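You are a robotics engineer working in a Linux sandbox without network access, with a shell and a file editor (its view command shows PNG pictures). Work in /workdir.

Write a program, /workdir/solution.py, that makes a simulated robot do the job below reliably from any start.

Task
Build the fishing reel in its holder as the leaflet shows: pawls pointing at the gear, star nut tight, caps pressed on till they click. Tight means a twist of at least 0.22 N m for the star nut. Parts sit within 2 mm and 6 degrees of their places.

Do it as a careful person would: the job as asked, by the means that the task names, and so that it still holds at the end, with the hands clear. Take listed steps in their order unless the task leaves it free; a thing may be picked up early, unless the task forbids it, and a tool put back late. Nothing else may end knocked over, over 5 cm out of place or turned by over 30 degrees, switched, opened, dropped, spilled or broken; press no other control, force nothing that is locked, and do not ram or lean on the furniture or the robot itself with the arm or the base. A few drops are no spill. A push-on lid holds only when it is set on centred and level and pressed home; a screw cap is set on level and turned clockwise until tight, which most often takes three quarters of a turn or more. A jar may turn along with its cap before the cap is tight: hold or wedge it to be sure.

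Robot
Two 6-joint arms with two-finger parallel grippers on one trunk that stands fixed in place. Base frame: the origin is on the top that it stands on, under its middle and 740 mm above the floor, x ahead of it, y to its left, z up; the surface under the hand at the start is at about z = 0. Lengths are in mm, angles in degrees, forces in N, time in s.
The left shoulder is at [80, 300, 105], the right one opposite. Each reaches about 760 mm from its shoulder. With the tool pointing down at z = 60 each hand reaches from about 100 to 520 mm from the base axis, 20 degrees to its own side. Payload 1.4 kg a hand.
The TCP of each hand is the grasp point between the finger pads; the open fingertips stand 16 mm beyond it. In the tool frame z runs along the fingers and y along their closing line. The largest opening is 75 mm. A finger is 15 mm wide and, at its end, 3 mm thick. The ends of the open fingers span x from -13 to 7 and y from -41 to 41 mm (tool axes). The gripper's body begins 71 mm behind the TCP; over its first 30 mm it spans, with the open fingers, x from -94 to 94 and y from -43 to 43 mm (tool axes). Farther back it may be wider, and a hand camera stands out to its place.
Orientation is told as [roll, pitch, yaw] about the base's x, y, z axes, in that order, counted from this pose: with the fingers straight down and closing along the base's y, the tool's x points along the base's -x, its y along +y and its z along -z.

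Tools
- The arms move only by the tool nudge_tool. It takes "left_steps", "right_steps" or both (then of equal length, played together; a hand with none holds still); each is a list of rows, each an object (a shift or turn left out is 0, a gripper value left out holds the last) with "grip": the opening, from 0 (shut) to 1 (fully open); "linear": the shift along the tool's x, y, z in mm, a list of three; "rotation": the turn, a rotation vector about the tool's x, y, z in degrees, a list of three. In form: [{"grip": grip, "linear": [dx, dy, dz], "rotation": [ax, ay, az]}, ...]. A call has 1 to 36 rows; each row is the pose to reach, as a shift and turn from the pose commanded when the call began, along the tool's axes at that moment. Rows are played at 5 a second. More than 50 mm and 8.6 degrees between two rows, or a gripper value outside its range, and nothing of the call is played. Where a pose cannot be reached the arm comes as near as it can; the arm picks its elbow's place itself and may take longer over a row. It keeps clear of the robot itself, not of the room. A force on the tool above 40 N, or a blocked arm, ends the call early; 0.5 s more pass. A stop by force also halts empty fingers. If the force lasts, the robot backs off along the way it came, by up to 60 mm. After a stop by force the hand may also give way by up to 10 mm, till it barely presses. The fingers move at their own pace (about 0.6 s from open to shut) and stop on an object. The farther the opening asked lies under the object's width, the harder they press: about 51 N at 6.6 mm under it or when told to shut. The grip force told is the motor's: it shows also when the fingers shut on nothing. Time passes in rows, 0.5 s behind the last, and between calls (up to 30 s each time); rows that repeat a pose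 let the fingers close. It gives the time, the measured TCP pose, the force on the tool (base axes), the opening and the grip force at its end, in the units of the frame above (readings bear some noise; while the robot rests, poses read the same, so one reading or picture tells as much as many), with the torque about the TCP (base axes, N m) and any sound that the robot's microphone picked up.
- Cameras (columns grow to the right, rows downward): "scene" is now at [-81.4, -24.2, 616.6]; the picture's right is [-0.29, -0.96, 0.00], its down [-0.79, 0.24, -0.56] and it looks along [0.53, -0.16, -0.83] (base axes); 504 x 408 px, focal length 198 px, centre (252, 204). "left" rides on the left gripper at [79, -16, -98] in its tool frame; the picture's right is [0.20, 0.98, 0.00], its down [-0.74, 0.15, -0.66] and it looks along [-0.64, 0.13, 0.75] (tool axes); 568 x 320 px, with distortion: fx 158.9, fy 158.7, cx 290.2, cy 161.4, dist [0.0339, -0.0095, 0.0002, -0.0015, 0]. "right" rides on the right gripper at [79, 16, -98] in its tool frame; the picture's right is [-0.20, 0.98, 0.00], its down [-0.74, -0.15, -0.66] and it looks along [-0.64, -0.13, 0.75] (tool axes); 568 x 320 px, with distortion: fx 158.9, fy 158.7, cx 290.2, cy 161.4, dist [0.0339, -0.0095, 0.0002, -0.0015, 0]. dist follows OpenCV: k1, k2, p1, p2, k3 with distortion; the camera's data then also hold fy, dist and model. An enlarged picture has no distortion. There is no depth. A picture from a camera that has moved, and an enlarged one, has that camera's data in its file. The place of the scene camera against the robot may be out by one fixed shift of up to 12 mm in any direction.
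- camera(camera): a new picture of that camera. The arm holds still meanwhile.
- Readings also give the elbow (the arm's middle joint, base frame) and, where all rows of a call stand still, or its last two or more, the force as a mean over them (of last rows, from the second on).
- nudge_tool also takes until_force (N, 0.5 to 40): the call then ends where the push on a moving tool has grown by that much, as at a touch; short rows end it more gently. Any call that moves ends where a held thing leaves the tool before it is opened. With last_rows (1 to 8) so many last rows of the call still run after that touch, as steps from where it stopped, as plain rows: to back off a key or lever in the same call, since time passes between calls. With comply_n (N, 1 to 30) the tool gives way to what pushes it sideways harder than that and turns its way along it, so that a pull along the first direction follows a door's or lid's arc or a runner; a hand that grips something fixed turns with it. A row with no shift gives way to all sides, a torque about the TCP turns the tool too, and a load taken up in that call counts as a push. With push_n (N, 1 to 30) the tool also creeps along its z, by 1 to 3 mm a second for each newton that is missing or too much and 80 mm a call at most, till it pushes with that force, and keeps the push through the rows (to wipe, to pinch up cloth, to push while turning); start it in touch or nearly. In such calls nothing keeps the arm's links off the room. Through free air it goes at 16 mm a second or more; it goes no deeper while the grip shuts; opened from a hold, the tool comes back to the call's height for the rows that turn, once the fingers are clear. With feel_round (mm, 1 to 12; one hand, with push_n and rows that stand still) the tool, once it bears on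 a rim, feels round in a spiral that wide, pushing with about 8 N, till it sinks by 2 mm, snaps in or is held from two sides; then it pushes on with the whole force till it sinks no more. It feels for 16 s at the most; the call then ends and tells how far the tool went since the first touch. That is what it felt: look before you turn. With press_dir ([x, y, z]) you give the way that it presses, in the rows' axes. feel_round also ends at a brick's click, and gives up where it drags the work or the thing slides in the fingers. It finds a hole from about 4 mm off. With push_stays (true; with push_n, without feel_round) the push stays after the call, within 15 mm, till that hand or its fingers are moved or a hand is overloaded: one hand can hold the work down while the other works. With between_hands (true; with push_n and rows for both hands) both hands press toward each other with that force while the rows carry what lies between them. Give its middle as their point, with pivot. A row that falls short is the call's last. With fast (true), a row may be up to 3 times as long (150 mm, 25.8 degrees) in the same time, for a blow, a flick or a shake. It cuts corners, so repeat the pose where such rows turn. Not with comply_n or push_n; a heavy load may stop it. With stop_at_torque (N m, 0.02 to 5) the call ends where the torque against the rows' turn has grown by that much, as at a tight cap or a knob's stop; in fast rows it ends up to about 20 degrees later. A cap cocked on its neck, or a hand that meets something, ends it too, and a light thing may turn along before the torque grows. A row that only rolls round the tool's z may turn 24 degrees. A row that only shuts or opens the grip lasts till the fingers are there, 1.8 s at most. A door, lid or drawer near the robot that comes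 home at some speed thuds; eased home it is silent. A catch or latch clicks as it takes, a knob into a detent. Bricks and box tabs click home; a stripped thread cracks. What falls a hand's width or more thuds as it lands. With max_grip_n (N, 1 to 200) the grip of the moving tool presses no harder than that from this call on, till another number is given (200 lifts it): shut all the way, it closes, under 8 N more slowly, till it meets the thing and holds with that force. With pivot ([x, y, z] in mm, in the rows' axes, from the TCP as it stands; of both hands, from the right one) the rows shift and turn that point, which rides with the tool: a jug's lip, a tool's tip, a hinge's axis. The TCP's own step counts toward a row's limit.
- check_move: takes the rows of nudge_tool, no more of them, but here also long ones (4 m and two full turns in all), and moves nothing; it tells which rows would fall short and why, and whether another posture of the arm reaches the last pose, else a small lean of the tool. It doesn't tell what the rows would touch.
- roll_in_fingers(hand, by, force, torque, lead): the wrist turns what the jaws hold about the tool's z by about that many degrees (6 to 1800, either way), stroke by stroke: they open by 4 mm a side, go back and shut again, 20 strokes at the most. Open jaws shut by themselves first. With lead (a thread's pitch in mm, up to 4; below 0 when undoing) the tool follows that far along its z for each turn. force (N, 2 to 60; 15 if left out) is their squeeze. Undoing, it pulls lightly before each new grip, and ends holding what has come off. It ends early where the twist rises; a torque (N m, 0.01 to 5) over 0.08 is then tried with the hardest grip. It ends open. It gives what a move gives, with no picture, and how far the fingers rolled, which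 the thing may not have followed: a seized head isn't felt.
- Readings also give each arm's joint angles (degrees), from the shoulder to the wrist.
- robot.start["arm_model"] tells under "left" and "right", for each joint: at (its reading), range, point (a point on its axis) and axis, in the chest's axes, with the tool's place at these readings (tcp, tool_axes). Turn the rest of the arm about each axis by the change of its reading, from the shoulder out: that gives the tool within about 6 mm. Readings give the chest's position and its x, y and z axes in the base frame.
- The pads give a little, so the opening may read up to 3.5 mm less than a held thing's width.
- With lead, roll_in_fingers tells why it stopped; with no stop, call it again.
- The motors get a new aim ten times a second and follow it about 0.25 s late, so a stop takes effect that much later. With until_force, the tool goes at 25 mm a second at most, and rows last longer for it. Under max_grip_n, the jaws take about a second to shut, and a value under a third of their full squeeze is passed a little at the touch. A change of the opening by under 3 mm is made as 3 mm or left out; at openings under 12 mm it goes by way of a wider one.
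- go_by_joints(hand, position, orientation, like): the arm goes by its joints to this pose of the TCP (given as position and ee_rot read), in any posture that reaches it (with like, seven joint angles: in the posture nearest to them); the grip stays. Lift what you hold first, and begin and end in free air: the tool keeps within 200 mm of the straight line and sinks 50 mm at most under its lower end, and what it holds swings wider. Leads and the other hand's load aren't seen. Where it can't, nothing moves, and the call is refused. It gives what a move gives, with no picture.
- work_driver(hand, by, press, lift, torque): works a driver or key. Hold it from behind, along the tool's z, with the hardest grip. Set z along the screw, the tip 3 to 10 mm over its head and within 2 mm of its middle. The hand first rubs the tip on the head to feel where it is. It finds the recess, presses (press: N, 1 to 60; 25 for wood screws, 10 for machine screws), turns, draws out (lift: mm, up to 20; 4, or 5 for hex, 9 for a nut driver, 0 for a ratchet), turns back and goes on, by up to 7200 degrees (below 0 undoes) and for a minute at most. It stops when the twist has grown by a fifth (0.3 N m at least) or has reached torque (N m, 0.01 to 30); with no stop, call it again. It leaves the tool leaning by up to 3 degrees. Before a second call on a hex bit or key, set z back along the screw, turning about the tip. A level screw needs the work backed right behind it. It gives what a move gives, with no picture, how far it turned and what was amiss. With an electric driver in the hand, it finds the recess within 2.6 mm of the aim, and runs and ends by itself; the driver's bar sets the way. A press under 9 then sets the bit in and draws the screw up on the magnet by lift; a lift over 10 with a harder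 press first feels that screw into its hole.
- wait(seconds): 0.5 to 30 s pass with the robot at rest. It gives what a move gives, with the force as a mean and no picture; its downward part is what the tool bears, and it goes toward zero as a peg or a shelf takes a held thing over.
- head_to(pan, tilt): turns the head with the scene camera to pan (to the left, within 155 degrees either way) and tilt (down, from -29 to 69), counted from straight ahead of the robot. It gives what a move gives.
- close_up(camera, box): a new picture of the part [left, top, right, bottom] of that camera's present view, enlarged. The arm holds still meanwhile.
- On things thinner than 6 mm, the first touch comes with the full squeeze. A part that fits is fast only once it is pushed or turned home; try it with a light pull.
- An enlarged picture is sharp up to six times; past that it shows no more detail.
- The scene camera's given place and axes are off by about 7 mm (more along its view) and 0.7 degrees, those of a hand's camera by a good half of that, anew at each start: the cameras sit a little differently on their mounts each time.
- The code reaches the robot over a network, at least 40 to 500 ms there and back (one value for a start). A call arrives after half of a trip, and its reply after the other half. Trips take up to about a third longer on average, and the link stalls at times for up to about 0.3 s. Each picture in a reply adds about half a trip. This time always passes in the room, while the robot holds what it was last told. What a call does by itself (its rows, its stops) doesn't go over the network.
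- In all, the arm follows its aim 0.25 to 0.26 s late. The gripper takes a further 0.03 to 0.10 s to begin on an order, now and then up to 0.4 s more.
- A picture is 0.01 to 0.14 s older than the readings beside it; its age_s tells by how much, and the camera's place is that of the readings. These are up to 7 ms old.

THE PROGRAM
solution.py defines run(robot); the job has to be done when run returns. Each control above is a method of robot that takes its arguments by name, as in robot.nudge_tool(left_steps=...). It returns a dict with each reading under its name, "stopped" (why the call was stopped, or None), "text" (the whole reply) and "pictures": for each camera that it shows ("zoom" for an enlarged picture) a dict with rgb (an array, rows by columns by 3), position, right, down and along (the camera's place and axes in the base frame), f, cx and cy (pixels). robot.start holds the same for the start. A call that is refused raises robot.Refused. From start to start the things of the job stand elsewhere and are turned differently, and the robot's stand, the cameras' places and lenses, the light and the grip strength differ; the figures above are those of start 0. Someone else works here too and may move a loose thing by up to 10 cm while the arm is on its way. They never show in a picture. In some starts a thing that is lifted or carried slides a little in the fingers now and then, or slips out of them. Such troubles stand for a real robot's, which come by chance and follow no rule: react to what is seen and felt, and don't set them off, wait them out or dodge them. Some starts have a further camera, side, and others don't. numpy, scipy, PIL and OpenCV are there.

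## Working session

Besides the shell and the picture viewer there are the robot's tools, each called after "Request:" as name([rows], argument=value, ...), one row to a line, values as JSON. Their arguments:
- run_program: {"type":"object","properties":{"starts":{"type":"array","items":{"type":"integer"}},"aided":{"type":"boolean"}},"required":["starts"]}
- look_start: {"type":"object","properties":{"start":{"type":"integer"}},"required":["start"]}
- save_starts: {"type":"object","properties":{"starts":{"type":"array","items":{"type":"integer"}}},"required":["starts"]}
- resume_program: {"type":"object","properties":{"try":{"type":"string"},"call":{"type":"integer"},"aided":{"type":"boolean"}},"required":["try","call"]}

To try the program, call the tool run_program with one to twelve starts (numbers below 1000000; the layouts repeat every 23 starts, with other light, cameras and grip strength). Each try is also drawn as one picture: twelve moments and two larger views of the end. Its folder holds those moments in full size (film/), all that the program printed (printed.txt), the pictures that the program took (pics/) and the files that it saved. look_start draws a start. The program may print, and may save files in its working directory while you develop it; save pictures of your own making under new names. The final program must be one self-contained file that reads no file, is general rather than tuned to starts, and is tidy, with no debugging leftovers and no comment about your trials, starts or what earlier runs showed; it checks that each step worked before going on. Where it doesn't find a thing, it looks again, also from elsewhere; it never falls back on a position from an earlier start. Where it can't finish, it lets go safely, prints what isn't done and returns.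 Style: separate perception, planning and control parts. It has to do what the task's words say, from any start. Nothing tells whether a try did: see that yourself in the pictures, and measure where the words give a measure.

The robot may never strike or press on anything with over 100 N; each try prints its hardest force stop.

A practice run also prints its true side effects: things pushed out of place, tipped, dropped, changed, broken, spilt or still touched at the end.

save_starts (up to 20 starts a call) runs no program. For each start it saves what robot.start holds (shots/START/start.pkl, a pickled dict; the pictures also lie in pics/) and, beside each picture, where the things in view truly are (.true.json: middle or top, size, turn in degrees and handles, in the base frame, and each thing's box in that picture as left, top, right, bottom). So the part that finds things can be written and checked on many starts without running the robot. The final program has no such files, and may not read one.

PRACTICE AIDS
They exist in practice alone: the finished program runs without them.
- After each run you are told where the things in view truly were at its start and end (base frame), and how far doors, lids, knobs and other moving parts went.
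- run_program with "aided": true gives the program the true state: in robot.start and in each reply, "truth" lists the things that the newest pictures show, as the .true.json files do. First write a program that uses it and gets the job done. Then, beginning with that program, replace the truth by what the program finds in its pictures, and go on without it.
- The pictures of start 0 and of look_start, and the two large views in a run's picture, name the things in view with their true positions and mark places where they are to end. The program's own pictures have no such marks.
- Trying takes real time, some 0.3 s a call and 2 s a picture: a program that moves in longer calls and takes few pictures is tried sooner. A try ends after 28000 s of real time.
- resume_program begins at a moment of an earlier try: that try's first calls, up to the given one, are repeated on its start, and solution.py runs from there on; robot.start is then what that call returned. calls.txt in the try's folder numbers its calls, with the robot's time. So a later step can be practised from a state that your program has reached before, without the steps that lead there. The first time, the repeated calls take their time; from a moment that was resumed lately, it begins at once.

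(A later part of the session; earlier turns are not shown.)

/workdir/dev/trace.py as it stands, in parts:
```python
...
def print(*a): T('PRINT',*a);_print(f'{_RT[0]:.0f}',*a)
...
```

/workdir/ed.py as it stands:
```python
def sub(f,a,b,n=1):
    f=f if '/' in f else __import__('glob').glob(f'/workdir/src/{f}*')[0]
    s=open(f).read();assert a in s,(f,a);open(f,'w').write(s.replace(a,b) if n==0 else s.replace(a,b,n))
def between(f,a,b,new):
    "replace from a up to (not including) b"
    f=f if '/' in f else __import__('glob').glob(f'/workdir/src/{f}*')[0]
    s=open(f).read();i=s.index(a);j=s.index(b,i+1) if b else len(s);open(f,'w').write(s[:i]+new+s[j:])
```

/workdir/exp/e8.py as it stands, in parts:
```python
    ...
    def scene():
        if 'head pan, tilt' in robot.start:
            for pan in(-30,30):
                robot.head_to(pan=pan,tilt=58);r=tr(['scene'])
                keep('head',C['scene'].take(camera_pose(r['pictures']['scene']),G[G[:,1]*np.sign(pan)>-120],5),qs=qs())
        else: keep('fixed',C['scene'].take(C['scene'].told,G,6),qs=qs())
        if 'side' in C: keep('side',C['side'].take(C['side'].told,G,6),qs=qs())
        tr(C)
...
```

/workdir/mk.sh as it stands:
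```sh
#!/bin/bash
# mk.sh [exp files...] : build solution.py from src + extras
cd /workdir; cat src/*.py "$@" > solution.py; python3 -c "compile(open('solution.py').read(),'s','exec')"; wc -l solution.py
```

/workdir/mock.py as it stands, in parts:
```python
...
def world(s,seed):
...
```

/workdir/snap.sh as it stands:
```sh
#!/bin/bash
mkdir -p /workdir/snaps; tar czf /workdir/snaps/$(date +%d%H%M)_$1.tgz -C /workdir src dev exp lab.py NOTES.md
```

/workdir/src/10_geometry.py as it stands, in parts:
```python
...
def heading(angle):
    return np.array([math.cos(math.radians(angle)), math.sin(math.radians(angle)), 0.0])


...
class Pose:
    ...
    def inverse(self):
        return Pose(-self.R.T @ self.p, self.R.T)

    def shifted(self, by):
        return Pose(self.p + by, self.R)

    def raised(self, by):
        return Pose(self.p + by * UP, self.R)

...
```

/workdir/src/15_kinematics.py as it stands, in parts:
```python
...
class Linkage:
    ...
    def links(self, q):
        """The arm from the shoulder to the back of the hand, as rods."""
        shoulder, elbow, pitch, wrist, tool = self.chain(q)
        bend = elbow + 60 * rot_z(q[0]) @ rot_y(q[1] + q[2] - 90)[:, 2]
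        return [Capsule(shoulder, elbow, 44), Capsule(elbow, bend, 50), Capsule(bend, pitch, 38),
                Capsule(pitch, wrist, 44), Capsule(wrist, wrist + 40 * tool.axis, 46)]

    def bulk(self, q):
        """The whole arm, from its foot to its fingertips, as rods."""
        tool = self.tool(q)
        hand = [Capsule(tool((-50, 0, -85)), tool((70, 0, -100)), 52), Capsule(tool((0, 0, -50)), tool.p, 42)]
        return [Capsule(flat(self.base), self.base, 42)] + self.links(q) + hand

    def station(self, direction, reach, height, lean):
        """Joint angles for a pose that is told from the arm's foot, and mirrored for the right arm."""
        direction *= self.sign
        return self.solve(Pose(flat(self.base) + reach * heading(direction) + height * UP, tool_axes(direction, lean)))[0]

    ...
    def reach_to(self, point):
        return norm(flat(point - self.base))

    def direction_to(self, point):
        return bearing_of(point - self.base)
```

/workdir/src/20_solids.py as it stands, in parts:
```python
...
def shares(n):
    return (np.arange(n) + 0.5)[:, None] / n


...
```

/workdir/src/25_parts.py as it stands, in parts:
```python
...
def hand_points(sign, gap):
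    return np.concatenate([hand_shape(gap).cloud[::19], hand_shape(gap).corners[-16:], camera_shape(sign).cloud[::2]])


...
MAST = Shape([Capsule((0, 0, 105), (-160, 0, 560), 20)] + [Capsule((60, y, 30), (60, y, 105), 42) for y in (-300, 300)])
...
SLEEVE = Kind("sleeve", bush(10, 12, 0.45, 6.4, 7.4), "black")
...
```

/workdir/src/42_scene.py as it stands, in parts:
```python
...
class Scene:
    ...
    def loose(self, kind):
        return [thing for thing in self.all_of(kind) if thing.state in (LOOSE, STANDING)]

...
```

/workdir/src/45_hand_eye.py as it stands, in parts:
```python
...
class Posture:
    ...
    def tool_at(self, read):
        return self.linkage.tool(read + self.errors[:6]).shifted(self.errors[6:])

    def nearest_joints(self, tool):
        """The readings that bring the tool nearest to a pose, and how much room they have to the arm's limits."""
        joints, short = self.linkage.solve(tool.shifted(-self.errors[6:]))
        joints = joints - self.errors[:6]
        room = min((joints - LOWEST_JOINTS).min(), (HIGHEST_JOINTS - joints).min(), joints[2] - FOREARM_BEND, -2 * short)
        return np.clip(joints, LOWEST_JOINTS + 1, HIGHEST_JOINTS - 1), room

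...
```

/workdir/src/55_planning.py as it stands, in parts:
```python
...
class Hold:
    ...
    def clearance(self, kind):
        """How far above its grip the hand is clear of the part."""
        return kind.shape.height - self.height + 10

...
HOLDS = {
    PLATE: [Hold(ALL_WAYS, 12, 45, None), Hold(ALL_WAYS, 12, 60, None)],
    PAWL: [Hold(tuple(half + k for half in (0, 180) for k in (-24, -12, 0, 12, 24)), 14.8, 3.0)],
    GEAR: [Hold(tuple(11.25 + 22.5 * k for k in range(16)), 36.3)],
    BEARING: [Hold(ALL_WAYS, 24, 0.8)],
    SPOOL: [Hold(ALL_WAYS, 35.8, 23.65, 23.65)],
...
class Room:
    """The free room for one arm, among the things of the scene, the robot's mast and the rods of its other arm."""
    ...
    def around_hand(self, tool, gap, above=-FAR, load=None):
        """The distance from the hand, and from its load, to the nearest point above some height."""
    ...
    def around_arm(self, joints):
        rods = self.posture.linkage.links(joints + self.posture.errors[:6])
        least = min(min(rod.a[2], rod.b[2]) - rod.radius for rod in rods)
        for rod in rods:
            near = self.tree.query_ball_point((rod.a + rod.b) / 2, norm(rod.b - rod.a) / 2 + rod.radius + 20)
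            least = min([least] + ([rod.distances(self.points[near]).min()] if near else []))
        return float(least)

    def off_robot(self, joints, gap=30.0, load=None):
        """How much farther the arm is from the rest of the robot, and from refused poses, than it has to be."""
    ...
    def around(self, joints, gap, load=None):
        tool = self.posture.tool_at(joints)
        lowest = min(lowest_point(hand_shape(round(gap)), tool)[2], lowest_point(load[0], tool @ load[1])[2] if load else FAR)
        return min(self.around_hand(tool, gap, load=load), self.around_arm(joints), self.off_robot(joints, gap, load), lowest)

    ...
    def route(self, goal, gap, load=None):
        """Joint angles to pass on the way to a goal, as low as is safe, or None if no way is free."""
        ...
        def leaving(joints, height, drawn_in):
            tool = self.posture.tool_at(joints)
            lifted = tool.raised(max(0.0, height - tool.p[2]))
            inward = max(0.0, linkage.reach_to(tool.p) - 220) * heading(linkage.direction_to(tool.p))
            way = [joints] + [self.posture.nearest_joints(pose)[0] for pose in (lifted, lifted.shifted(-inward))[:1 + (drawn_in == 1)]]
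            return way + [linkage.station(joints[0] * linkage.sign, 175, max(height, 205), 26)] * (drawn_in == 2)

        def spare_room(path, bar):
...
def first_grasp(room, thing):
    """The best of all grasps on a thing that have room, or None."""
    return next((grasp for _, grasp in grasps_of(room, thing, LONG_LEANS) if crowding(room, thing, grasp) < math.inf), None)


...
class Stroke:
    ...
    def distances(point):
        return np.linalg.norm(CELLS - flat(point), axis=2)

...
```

```bash
cd /workdir && sed -n 295,347p src/70_job.py; cat mk_all.sh; cat mock.py
```

```text
                or reach > 590 and self.carry_to(arm, thing, spots(480))
                or first_grasp(self.room(arm), thing) is None and self.draw_in(arm, thing, max(reach - 25, SHORTEST_STROKE_REACH))):
            return True
        blocker = self.in_the_way(arm, thing)
        if blocker is None or depth > 2:
            return False
        helper = self.handiest_arm(blocker)
        return self.make_handy(helper, self.confirm(helper, blocker), goal, away_from=thing.pose.p, depth=depth + 1)

    def set_down(self, arm, place, turns=None):
        """Sets the load down on the table."""
        setting = settings_of(self.room(arm), arm.load.kind, arm.grasp, place, 10, TABLE_DROP, turns=turns)
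        if setting is None:
            raise Trouble(f"the {arm.load.kind.name} can't be set down")
        place = place @ Pose(R=rot_z(setting.turn))
        self.go(arm, arm.posture.nearest_joints(place.raised(18) @ arm.grasp.part.inverse())[0])
        self.check_load(arm)
        tool = place @ arm.grasp.part.inverse()
        arm.slide(tool.raised(6))
        arm.touch_down(tool.raised(3), 12.0 - setting.short)
        arm.relax()
        thing = arm.load
        self.let_go(arm, LOOSE, place.p[2] + thing.kind.shape.height)
        thing.pose, thing.unsure = thing.pose.raised(place.p[2] - thing.pose.p[2]), 3.0

    def let_go(self, arm, state, clear_of):
        """Opens the fingers and draws the hand straight up till its fingertips are above some height."""
        thing, opening = arm.load, arm.grasp.hold.width + 7
        thing.pose, thing.state = thing.pose.levelled(), state
        arm.load = None
        arm.open(opening)
        arm.slide(arm.tool.raised(max(clear_of + 6 - arm.tool((0, 0, FINGERTIP))[2], 5)), 12.0)
        arm.grasp = None


class Builder(Bench):
    """Fits the parts one after the other."""

    def __init__(self, robot):
        super().__init__(robot)
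        self.fitted, self.fitter = {}, None
        self.twist, self.tight_grips = 0.0, 0

    def seat_pose(self, seat):
        return self.scene.one(seat.base).pose @ seat.pose

    def best_plan(self, thing, seat, leans):
        """The arm that can best bring a thing to a seat, with cost and grasp; or None."""
        plans = [(plan_move(self.room(arm), thing, self.seat_pose(seat), seat.rise, seat.drop, leans), arm) for arm in self.arms]
        plans = [(arm, *plan) for plan, arm in plans if plan and plan[0] < WORST_PLAN]
        return min(plans, key=lambda plan: plan[1], default=None)

    def fetch(self, seat):
#!/bin/bash
export OMP_NUM_THREADS=1 OPENBLAS_NUM_THREADS=1
echo "$@" | tr ' ' '\n' | xargs -P2 -n1 python3 mock.py > v/mock_all.txt 2>&1
"""planning-only mock: python3 mock.py LAYOUT[:seed] ...  (seed>0: shove parts about)"""
import lab
from lab import *
import re,ast,traceback
G=lab.__dict__;LOG=[];ST={}
def log(*a): LOG.append(' '.join(str(x) for x in a))
def world(s,seed):
    runs=[r for r in sorted(glob.glob('runs/0[2-9][0-9]_start*/state0.pkl')) if int(r.split('start')[1].split('/')[0])%23==s]
    run=runs[-1].split('/')[1];b=load_state(run,0);T={}
    for t in truth(s): T[t['name'],tuple(t['centre'])]=t['yaw']
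    ST['boxes']=[c for n,c in T if 'box' in n];sc=b.scene;keep=[t for t in sc.things if t.state==STANDING];rng=np.random.default_rng(seed*100+s)
    for kind in {x.kind:0 for x in SEATS}:
        have=[t for t in sc.all_of(kind) if t.merit>.42][:kind.count]
        for (n,c),y in T.items():
            if KINDS.get(n) is kind and len(have)<kind.count and all(norm(flat(t.pose.p-c))>40 for t in have): have.append(Thing(kind,Pose(flat(c)+(15*UP if kind is WASHER else 0),rot_z(y))))
        while len(have)<kind.count:
            p=np.array([rng.uniform(150,600),rng.uniform(-600,600),0])
            if all(norm(flat(t.pose.p-p))>t.kind.shape.radius+45 for t in sc.things+have) and sc.bare[cell_of(p)]: have.append(Thing(kind,Pose(p,rot_z(rng.uniform(0,360)))))
        keep+=have
    for t in keep: t.merits={t.kind:1.}
    sc.things=keep
    for t in keep:
        if seed and t.state==LOOSE and t.kind is not WASHER and rng.random()<.4:
            for _ in range(20):
                p=t.pose.p+rng.uniform(30,100)*heading(rng.uniform(0,360));pose=Pose(p,rot_z(rng.uniform(0,360)));pts=pose(t.kind.shape.corners)
                if all(o.kind.shape.distances(o.pose.inverse()(pts)).min()>15 and norm(flat(o.pose.p-p))>40 for o in keep if o is not t) and sc.bare[cell_of(pts)].mean()>.8 and norm(p)>90+t.kind.shape.radius and min(a.linkage.reach_to(p) for a in b.arms)>110+t.kind.shape.radius and min(a.linkage.reach_to(p) for a in b.arms)<700: t.pose=pose;break
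    sc.map_clutter()
    for a in b.arms:
        a.posture.errors=np.zeros(9);a.posture.read=a.linkage.station(*PARKED);a.aim=a.posture.read.copy()
    return b
def follow(s,path,opening=None,free=False,push=0.,**k):
    b=ST['b'];ST['t']+=.2*len(path)+.8
    if opening is not None: s.posture.gap=opening
    o=b.other(s);room=Room(b.scene,s.posture,o.linkage.bulk(o.posture.read)) if len(path)>6 else None
    if room:
        sh,s.posture.shunned=s.posture.shunned,[];d=min(room.off_robot(q) for q in path);s.posture.shunned=sh
        if d<-4: log('  NEAR-ROBOT',round(d),s.tool.p.round())
    q=np.array(path[-1]);s.posture.read=s.aim=q
    if s.load: s.load.pose=s.tool@s.grasp.part
    return True
Arm.follow=follow
osl=Arm.slide
def slide(s,tool,*a,**k):
    r=osl(s,tool,*a,**k)
    if norm(s.tool.p-tool.p)>1.5: log('  SHORT',round(norm(s.tool.p-tool.p)),tool.p.round(),traceback.extract_stack()[-2].name)
    return r
Arm.slide=slide
Arm.relax=lambda s:None
def _open(s,g): s.posture.gap=g
Arm.open=_open
def _close(s,f): s.posture.gap=ST['w']
Arm.close=_close
Arm.touch_down=lambda s,tool,beyond=8.:(s.slide(tool.raised(-3) if s.load else tool),True)[1]
def _press(s,tool,f,beyond=3.):
    if s.load and s.load.kind is NUT: ST['turn']=0;return
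    s.slide(tool);s.clicks+=1
Arm.press=_press
osw=Arm.swing
def swing(s,tool,about,angle,push=0.,**k):
    r=osw(s,tool,about,angle,push,**k)
    if s.load: ST['turn']-=angle;ST['sw']+=1
    return r
Arm.swing=swing
Arm.twist=property(lambda s:.5 if ST['turn']>2150 else .05)
Bench.sight=lambda s,arm,t,*a,**k:True
Bench.check_load=lambda *a,**k:None
def sight_seat(s,arm,seat):
    h=s.scene.one(HOLDER)
    if not len(arm.eye.camera.pixels(arm.tool@arm.eye.mount,[h.middle])): log('  holder middle out of sight',seat.kind.name)
Builder.sight_seat=sight_seat
def lr(s,sc,p,r):
    m=np.linalg.norm(CELLS-p,axis=2)<r+50
    for c in ST['boxes']: m&=np.linalg.norm(CELLS-flat(c),axis=2)>60
    sc.bare|=m;sc.map_clutter();return sc.near(p,r)
HandEye.look_round=lr
def seated(s,kind,place,rise,others): return Fit(place,1.,100)
HandEye.seated=seated
op=Bench.pick
def pick(s,arm,t,g):
    ST['w']=g.hold.width;log(' pick',arm.side[0],t.kind.name,t.pose.p[:2].round(),'r',int(arm.linkage.reach_to(t.pose.p)),'lean',g.lean);ST['picks']+=1;ST['lean']=g.lean;return op(s,arm,t,g)
Bench.pick=pick
osd=Bench.set_down
def sd(s,arm,p,*a): log(' set_down',p.p[:2].round(),arm.load.kind.name);ST['sd'].append(arm.load.kind.name[:5]);return osd(s,arm,p,*a)
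Bench.set_down=sd
oi=Builder.insert
def ins(s,arm,seat):
    if arm.grasp.lean>24: ST['hi'].append(f'{seat.kind.name}{arm.grasp.lean}')
    oi(s,arm,seat);t=s.fitted[seat]
    if seat.kind is not NUT:
        for a in (arm,):
            if plan_press(s.room(a,[t]),seat.kind,Pose(s.seat_pose(seat).p,t.pose.R),max(seat.rise-seat.kind.shape.height,seat.drop)+8) is None: log('  NO-PRESS',seat.kind.name)
Builder.insert=ins
og=Builder.grip_nut
def gn(s,arm,*a): ST['w']=38;ST['grips']+=1;return og(s,arm,*a)
Builder.grip_nut=gn
ops=G['plan_stroke']
def ps(room,t,*a):
    r=ops(room,t,*a);log(' stroke',t.kind.name,int(room.posture.linkage.reach_to(t.pose.p)),bool(r));return r
G['plan_stroke']=ps
G['print']=lambda *a:log('  PRINT',*a)
if __name__=='__main__':
  for arg in sys.argv[1:]:
    s,seed=(list(map(int,arg.split(':')))+[0])[:2];LOG.clear();b=world(s,seed);ST.update(b=b,t=0,picks=0,sd=[],hi=[],turn=0,sw=0,grips=0);t0=time.time();res='OK'
    try:
        b.find_holder()
        for seat in STEPS: log('==',seat.kind.name);b.fit(seat)
    except (Stuck,Trouble) as e: res=f'FAIL {e}'
    except Exception: res='CRASH '+traceback.format_exc()[-700:]
    b.finish();open(f'v/mock{arg}.txt','w').write('\n'.join(LOG)+'\n')
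    import collections
    odd=collections.Counter(re.sub(r'-?\d+\.?','',l).replace('[','').replace(']','').strip()[:60] for l in LOG if l.startswith('  '))
    sys.stdout.write(f"{arg} {res} holder r {[int(a.linkage.reach_to(b.scene.one(HOLDER).pose.p)) for a in b.arms]} grips {ST['grips']} down {' '.join(ST['sd'])} hi {ST['hi']} {dict(odd) or ''} cpu {time.time()-t0:.0f}\n");sys.stdout.flush()
```

```bash
cd /workdir && cat > t80.py <<'EOF'
import mock
from mock import *
b=world(13,0);ST.update(b=b,t=0,picks=0,sd=[],hi=[],turn=0,sw=0,grips=0)
t=b.scene.loose(SLEEVE)[0]
print(t.pose.p)
arm=b.arms[0]
room=b.room(arm)
g=first_grasp(room,t)
print(g.lean,g.way,g.spare)
tool=(t.pose@g.part.inverse()).raised(g.hold.clearance(t.kind))
j,r=arm.posture.nearest_joints(tool)
print(j,r)
other=b.other(arm)
room=Room(b.scene,arm.posture,other.linkage.bulk(other.posture.read))
print(room.around_hand(arm.posture.tool_at(j),g.opening),room.around_arm(j),room.off_robot(j,g.opening))
for h in (0,70,100,135,170,210,260):
    lifted=tool.raised(max(0,h-tool.p[2]))
    q,r=arm.posture.nearest_joints(lifted)
    print(h,q.round(),round(r,1),round(room.around_hand(arm.posture.tool_at(q),g.opening)),round(room.around_arm(q)),round(room.off_robot(q,g.opening)), arm.posture.tool_at(q).p.round())
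print(room.route(j,g.opening))
EOF
python3 t80.py; cat src/15_kinematics.py
```

```text
[   7.48 -219.48    0.  ]
44 270 6.0
[-97.01  28.42  97.6   10.2    4.87  -5.06] 50.987807174206196
7.632149744558265 61.0 5.448892911822853
0 [-97.  28.  98.  10.   5.  -5.] 51.0 8 61 5 [   7. -211.   38.]
70 [-97.  26.  93.  17.   5.  -5.] 51.0 31 61 3 [   7. -211.   70.]
100 [-97.  25.  88.  23.   5.  -5.] 51.0 52 61 0 [   7. -211.  100.]
135 [-97.  24.  82.  31.   5.  -5.] 51.0 130 61 -2 [   7. -211.  135.]
170 [-97.  24.  73.  39.   5.  -5.] 49.2 165 61 -5 [   7. -211.  170.]
210 [-97.  26.  61.  49.   5.  -5.] 38.9 205 61 -8 [   7. -211.  210.]
260 [-97.  35.  35.  67.   5.  -5.] 17.4 255 61 -18 [   7. -211.  260.]
None

# ======================================================================================================
# Geometry: the arm's kinematics
# ======================================================================================================

SIDES = ("left", "right")
SHOULDER_OUT, UPPER_ARM, FOREARM, FOREARM_BEND, WRIST_LINK = 20.0, 264.0, 252.24, 13.76, 74.0
WRIST_TO_TCP = np.array([44.0, 0.0, 166.4])
LOWEST_JOINTS = np.array([-148.0, -88.0, 2.0, -88.0, -88.0, -118.0])
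HIGHEST_JOINTS = np.array([148.0, 118.0, 175.0, 88.0, 88.0, 118.0])


def tool_axes(direction, lean=0.0, roll=0.0):
    """Fingers down with the camera looking along a compass direction, then leant that way, then rolled."""
    return rot_z(direction) @ rot_y(-lean) @ rot_z(roll) @ TOOL_DOWN


class Linkage:
    """One arm. Its joints: turn, shoulder, elbow, wrist pitch, wrist swing, wrist roll."""

    def __init__(self, side):
        self.side = side
        self.sign = 1 if side == "left" else -1
        self.base = np.array([60.0, 300.0 * self.sign, 105.0])

    def chain(self, q):
        """The shoulder, elbow, pitch and wrist points, and the tool's pose."""
        turn = rot_z(q[0])
        shoulder = self.base + SHOULDER_OUT * turn[:, 0]
        elbow = shoulder + UPPER_ARM * turn @ rot_y(q[1])[:, 2]
        pitch = elbow + FOREARM * turn @ rot_y(q[1] + q[2] - FOREARM_BEND)[:, 2]
        link = turn @ rot_y(q[1] + q[2] + q[3])
        wrist = pitch + WRIST_LINK * link[:, 2]
        axes = link @ rot_x(-q[4]) @ rot_z(q[5])
        return shoulder, elbow, pitch, wrist, Pose(wrist + axes @ WRIST_TO_TCP, axes)

    def links(self, q):
        """The arm from the shoulder to the back of the hand, as rods."""
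        shoulder, elbow, pitch, wrist, tool = self.chain(q)
        bend = elbow + 60 * rot_z(q[0]) @ rot_y(q[1] + q[2] - 90)[:, 2]
        return [Capsule(shoulder, elbow, 44), Capsule(elbow, bend, 50), Capsule(bend, pitch, 38),
                Capsule(pitch, wrist, 44), Capsule(wrist, wrist + 40 * tool.axis, 46)]

    def bulk(self, q):
        """The whole arm, from its foot to its fingertips, as rods."""
        tool = self.tool(q)
        hand = [Capsule(tool((-50, 0, -85)), tool((70, 0, -100)), 52), Capsule(tool((0, 0, -50)), tool.p, 42)]
        return [Capsule(flat(self.base), self.base, 42)] + self.links(q) + hand

    def station(self, direction, reach, height, lean):
        """Joint angles for a pose that is told from the arm's foot, and mirrored for the right arm."""
        direction *= self.sign
        return self.solve(Pose(flat(self.base) + reach * heading(direction) + height * UP, tool_axes(direction, lean)))[0]

    def tool(self, q):
        return self.chain(q)[4]

    def solve(self, pose):
        """Joint angles for a pose, and by how much the arm is too short for it."""
        wrist = pose.p - pose.R @ WRIST_TO_TCP - self.base
        turn = bearing_of(wrist)
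        axes = rot_z(-turn) @ pose.R
        swing = math.degrees(math.asin(np.clip(axes[1, 2], -1, 1)))
        slope = math.degrees(math.atan2(axes[0, 2], axes[2, 2])) % 360
        link = rot_y(slope)
        roll = bearing_of(rot_x(swing) @ link.T @ axes[:, 0])
        out = math.hypot(wrist[0], wrist[1]) - SHOULDER_OUT - WRIST_LINK * link[0, 2]
        up = wrist[2] - WRIST_LINK * link[2, 2]
        span = math.hypot(out, up)
        bend = math.acos(np.clip((span ** 2 - UPPER_ARM ** 2 - FOREARM ** 2) / (2 * UPPER_ARM * FOREARM), -1, 1))
        shoulder = math.degrees(math.atan2(out, up)
                                - math.atan2(FOREARM * math.sin(bend), UPPER_ARM + FOREARM * math.cos(bend)))
        elbow = math.degrees(bend) + FOREARM_BEND
        return np.array([turn, shoulder, elbow, slope - shoulder - elbow, swing, roll]), span - UPPER_ARM - FOREARM

    def twist(self, q, point):
        """The shift (mm) of a point on the tool, and the tool's turn, for a degree of each joint."""
        shoulder, elbow, pitch, wrist, tool = self.chain(q)
        across = heading(q[0] + 90)
        swing = -rot_z(q[0]) @ rot_y(q[1] + q[2] + q[3])[:, 0]
        axes = np.array([UP, across, across, across, swing, tool.axis])
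        points = np.array([self.base, shoulder, elbow, pitch, wrist, wrist])
        return np.vstack([np.radians(np.cross(axes, point - points).T), axes.T])

    def reach_to(self, point):
        return norm(flat(point - self.base))

    def direction_to(self, point):
        return bearing_of(point - self.base)
```

```bash
cd /workdir && python3 - <<'EOF'
from ed import *
between('55','        def leaving(joints, height, drawn_in):','        def spare_room(path, bar):','''        def leaving(joints, height, way):
            """Straight up, and then: no more, drawn in, tucked in, or swung to the front."""
            tool = self.posture.tool_at(joints)
            lifted = tool.raised(max(0.0, height - tool.p[2]))
            inward = max(0.0, linkage.reach_to(tool.p) - 220) * heading(linkage.direction_to(tool.p))
            up = self.posture.nearest_joints(lifted)[0]
            return [joints, up, (up, self.posture.nearest_joints(lifted.shifted(-inward))[0],
                                 linkage.station(joints[0] * linkage.sign, 175, max(height, 205), 26), up * [0.6, 1, 1, 1, 1, 1])[way]]

''')
between('55','        best, most = None, -9.0','            room = spare_room(path, most)','''        best, most = None, -9.0
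        options = itertools.product((0, 70, 100, 135, 170, 210, 260), range(4), range(4))
        for height, out, back in sorted(options, key=lambda option: max(1, *option[1:])):
            path = leaving(start, height, out) + leaving(goal, height, back)[::-1]
''')
EOF
sed -n '/def route/,/return best/p' src/55_planning.py; ./mk.sh dev/trace.py; python3 t80.py | tail -3; ./mk_all.sh 13 2; cat v/mock_all.txt
```

```text
    def route(self, goal, gap, load=None):
        """Joint angles to pass on the way to a goal, as low as is safe, or None if no way is free."""
        start, linkage = self.posture.read, self.posture.linkage
        ends = [(self.posture.tool_at(joints), self.around(joints, gap, load)) for joints in (start, goal)]

        def leaving(joints, height, way):
            """Straight up, and then: no more, drawn in, tucked in, or swung to the front."""
            tool = self.posture.tool_at(joints)
            lifted = tool.raised(max(0.0, height - tool.p[2]))
            inward = max(0.0, linkage.reach_to(tool.p) - 220) * heading(linkage.direction_to(tool.p))
            up = self.posture.nearest_joints(lifted)[0]
            return [joints, up, (up, self.posture.nearest_joints(lifted.shifted(-inward))[0],
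                                 linkage.station(joints[0] * linkage.sign, 175, max(height, 205), 26), up * [0.6, 1, 1, 1, 1, 1])[way]]

        def spare_room(path, bar):
            worst = FAR
            for a, b in zip(path, path[1:]):
                steps = 1 + int(norm(linkage.tool(a).p - linkage.tool(b).p) / 20 + np.abs(b - a).max() / 8)
                for joints in np.linspace(a, b, steps + 1)[1:]:
                    place = self.posture.tool_at(joints).p
                    needed = min([16.0] + [room - 2 + 0.3 * norm(place - tool.p) for tool, room in ends])
                    worst = min(worst, self.around(joints, gap, load) - needed)
                    if worst < bar:
                        return worst
            return worst

        best, most = None, -9.0
        options = itertools.product((0, 70, 100, 135, 170, 210, 260), range(4), range(4))
        for height, out, back in sorted(options, key=lambda option: max(1, *option[1:])):
            path = leaving(start, height, out) + leaving(goal, height, back)[::-1]
            room = spare_room(path, most)
            if room > most:
                best, most = [b for a, b in zip(path, path[1:]) if np.abs(b - a).max() > 0.01], room
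            if most >= 0:
                break
        return best
2986 solution.py
210 [-97.  26.  61.  49.   5.  -5.] 38.9 205 61 -8 [   7. -211.  210.]
260 [-97.  35.  35.  67.   5.  -5.] 17.4 255 61 -18 [   7. -211.  260.]
None
13 FAIL the sleeve isn't fitted holder r [324, 558] grips 0 down pawl hi [] {'PRINT Once more: no free way for the arm': 3, "PRINT Once more: the sleeve can't be brought to its place": 9} cpu 60
2 OK holder r [264, 517] grips 13 down pawl spool beari hi [] {'SHORT     settle': 1} cpu 63
```

```bash
cd /workdir && cat >> t80.py <<'EOF'
print('start',arm.posture.read, room.around(arm.posture.read,g.opening))
for h in (0,70,100):
  q=arm.posture.nearest_joints(tool.raised(max(0,h-tool.p[2])))[0]
  for f in (1,.95,.9,.85,.8,.7,.6):
    qq=q*[f,1,1,1,1,1]
    L=arm.linkage.links(qq);tl=arm.linkage.tool(qq)
    hand=tl(hand_points(1,30))
    pts=np.concatenate([hand]+[l.a+shares(7)*(l.b-l.a) for l in L]);rad=np.repeat([0.]+[l.radius for l in L],[len(hand)]+[7]*len(L))
    print(h,f,tl.p.round(),round(room.around_hand(arm.posture.tool_at(qq),g.opening)),round(room.around_arm(qq)),[int((rod.distances(pts)-rad).min()-m) for rod,m in room.rods])
print(MAST.solids[0].a,MAST.solids[0].b,MAST.solids[0].radius)
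for a in b.arms[1:]:
  for lean in (3,10,17,24,31,-8,-20):
    for way in range(0,360,30):
        tl=t.pose@HOLDS[SLEEVE][0].tool(way,lean)
        q,r=a.posture.nearest_joints(tl)
        if r>0: print(lean,way,q.round(),round(r),round(b.room(a).off_robot(q)))
EOF
python3 t80.py | tail -n +12
```

```text
None
start [100.    -5.26  89.94  69.32  -0.     0.  ] 61.0
0 1 [   7. -211.   38.] 8 61 [12, 13, 5, 130, 179, 332, 324, 203, 284]
0 0.95 [  51. -214.   38.] 16 61 [38, 11, 3, 123, 173, 327, 319, 199, 279]
0 0.9 [  94. -213.   38.] 25 61 [64, 6, 0, 123, 174, 328, 320, 199, 282]
0 0.85 [ 138. -208.   38.] 12 61 [85, 24, 16, 131, 179, 337, 330, 210, 293]
0 0.8 [ 180. -199.   38.] 16 61 [108, 60, 51, 145, 190, 353, 348, 230, 312]
0 0.7 [ 263. -172.   38.] 33 61 [156, 143, 135, 188, 226, 404, 401, 291, 371]
0 0.6 [ 339. -131.   38.] 17 61 [191, 224, 218, 241, 274, 470, 468, 367, 447]
70 1 [   7. -211.   70.] 31 61 [20, 26, 2, 104, 158, 313, 308, 189, 274]
70 0.95 [  51. -214.   70.] 31 61 [38, 18, 0, 100, 151, 309, 304, 184, 269]
70 0.9 [  94. -213.   70.] 35 61 [54, 16, -2, 100, 151, 310, 305, 186, 273]
70 0.85 [ 138. -208.   70.] 35 61 [76, 34, 13, 104, 158, 319, 315, 197, 284]
70 0.8 [ 180. -199.   70.] 39 61 [100, 69, 48, 119, 170, 337, 333, 218, 304]
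70 0.7 [ 263. -172.   70.] 65 61 [149, 147, 133, 172, 209, 390, 388, 282, 364]
70 0.6 [ 339. -131.   70.] 36 61 [194, 224, 216, 230, 259, 457, 457, 361, 441]
100 1 [   7. -211.  100.] 52 61 [27, 26, 0, 79, 137, 297, 295, 179, 268]
100 0.95 [  51. -214.  100.] 52 61 [36, 18, -1, 79, 130, 293, 290, 174, 263]
100 0.9 [  94. -213.  100.] 55 61 [53, 16, -5, 74, 130, 294, 292, 177, 267]
100 0.85 [ 138. -208.  100.] 56 61 [75, 41, 11, 78, 137, 304, 302, 188, 278]
100 0.8 [ 180. -199.  100.] 60 61 [97, 78, 46, 95, 152, 323, 321, 210, 299]
100 0.7 [ 263. -172.  100.] 95 61 [146, 153, 131, 156, 194, 378, 376, 275, 360]
100 0.6 [ 339. -131.  100.] 58 61 [196, 227, 214, 221, 247, 445, 448, 356, 438]
[  0.   0. 105.] [-160.    0.  560.] 20
3 0 [103. -45. 156.  69.  -3. 103.] 15 -39
3 30 [103. -40. 155.  64.  -3.  73.] 20 -23
3 60 [108. -35. 153.  60.  -2.  48.] 22 -23
3 90 [115. -32. 152.  57.  -1.  24.] 23 -10
3 120 [122. -31. 151.  56.  -0.   2.] 24 -51
3 150 [130. -31. 152.  57.   1. -20.] 18 -47
3 180 [137. -34. 153.  59.   2. -43.] 11 -22
3 210 [143. -38. 154.  63.   3. -67.] 5 -20
3 240 [144. -44. 156.  68.   3. -96.] 4 -35
10 0 [117. -41. 154.  71.  -9. 117.] 1 -38
10 30 [116. -41. 154.  66. -10.  86.] 21 -24
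10 60 [117. -41. 154.  61.  -8.  57.] 21 -29
10 90 [120. -41. 155.  58.  -5.  29.] 20 -22
10 120 [123. -41. 155.  56.  -0.   3.] 20 -52
10 150 [126. -41. 155.  57.   4. -24.] 20 -44
10 180 [129. -41. 154.  60.   8. -51.] 19 -30
10 210 [130. -41. 154.  65.  10. -80.] 18 -23
10 240 [ 130.  -41.  154.   70.    9. -110.] 8 -32
17 30 [129. -39. 154.  68. -17. 100.] 18 -24
17 60 [129. -45. 155.  63. -16.  68.] 19 -31
17 90 [127. -50. 157.  59. -10.  36.] 18 -34
17 120 [123. -52. 157.  57.  -1.   3.] 18 -51
17 150 [120. -51. 157.  59.   8. -29.] 18 -39
17 180 [118. -46. 156.  62.  15. -61.] 19 -36
17 210 [117. -40. 154.  67.  17. -93.] 21 -24
24 30 [141. -34. 153.  71. -22. 113.] 5 -23
24 60 [143. -45. 156.  66. -24.  82.] 5 -33
24 90 [138. -57. 159.  62. -17.  45.] 10 -45
24 120 [125. -64. 160.  60.  -2.   4.] 15 -50
24 150 [111. -59. 159.  61.  15. -37.] 16 -41
24 180 [104. -48. 157.  65.  23. -75.] 18 -38
24 210 [ 104.  -36.  153.   70.   23. -107.] 11 -24
31 120 [127. -76. 162.  63.  -4.   6.] 12 -57
31 150 [ 96. -66. 161.  65.  25. -50.] 14 -46
31 180 [ 89. -46. 157.  69.  31. -92.] 18 -35
-8 0 [ 79. -44. 158.  68.   8.  79.] 17 -38
-8 30 [ 87. -32. 154.  62.   7.  56.] 21 -19
-8 60 [ 97. -23. 150.  59.   5.  37.] 25 -12
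-8 90 [109. -18. 147.  59.   3.  19.] 28 -14
-8 120 [122. -16. 146.  58.   0.   2.] 26 -51
-8 150 [134. -17. 146.  58.  -2. -16.] 14 -51
-8 180 [146. -22. 149.  59.  -4. -33.] 2 -12
-8 330 [ 82. -60. 161.  76.   7. 112.] 6 -58
-20 0 [ 58. -33. 159.  65.  17.  57.] 16 -36
-20 30 [ 75. -18. 152.  61.  14.  43.] 23 -15
-20 60 [ 90.  -9. 145.  61.  10.  29.] 27 1
-20 90 [106.  -3. 141.  62.   5.  15.] 26 -8
-20 120 [122.  -1. 139.  62.   1.   1.] 26 -34
-20 150 [137.  -3. 140.  62.  -4. -12.] 11 -41
-20 330 [ 39. -54. 164.  78.  19.  68.] 10 -55
```

```bash
cd /workdir && python3 - <<'EOF'
from ed import *
sub('55','self.around_arm(joints), self.off_robot(joints, gap, load), lowest)','self.around_arm(joints), 10 + self.off_robot(joints, gap, load), lowest)')
EOF
./mk.sh dev/trace.py; ./mk_all.sh 13 16; cat v/mock_all.txt; grep -A12 "== sleeve" v/mock13.txt
```

```text
2986 solution.py
13 OK holder r [324, 558] grips 11 down pawl sleev handl hi []  cpu 37
16 OK holder r [301, 614] grips 13 down pawl gear beari line  hi []  cpu 37
== sleeve
 pick l sleeve [   7. -219.] r 522 lean 44
 set_down [430. 320.] sleeve
 pick l sleeve [430. 320.] r 370 lean 10
== star nut
 pick l star nut [137. 143.] r 174 lean 10
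== spindle cap
 pick l spindle cap [ 146. -198.] r 504 lean 17
== handle
 pick l handle [ 82. 111.] r 190 lean 3
== handle
 pick l handle [360. -82.] r 485 lean 10
== handle cap
```

```bash
cd /workdir && ./snap.sh ctx10a && python3 -c "import solution"
```

```text
(no output)
```

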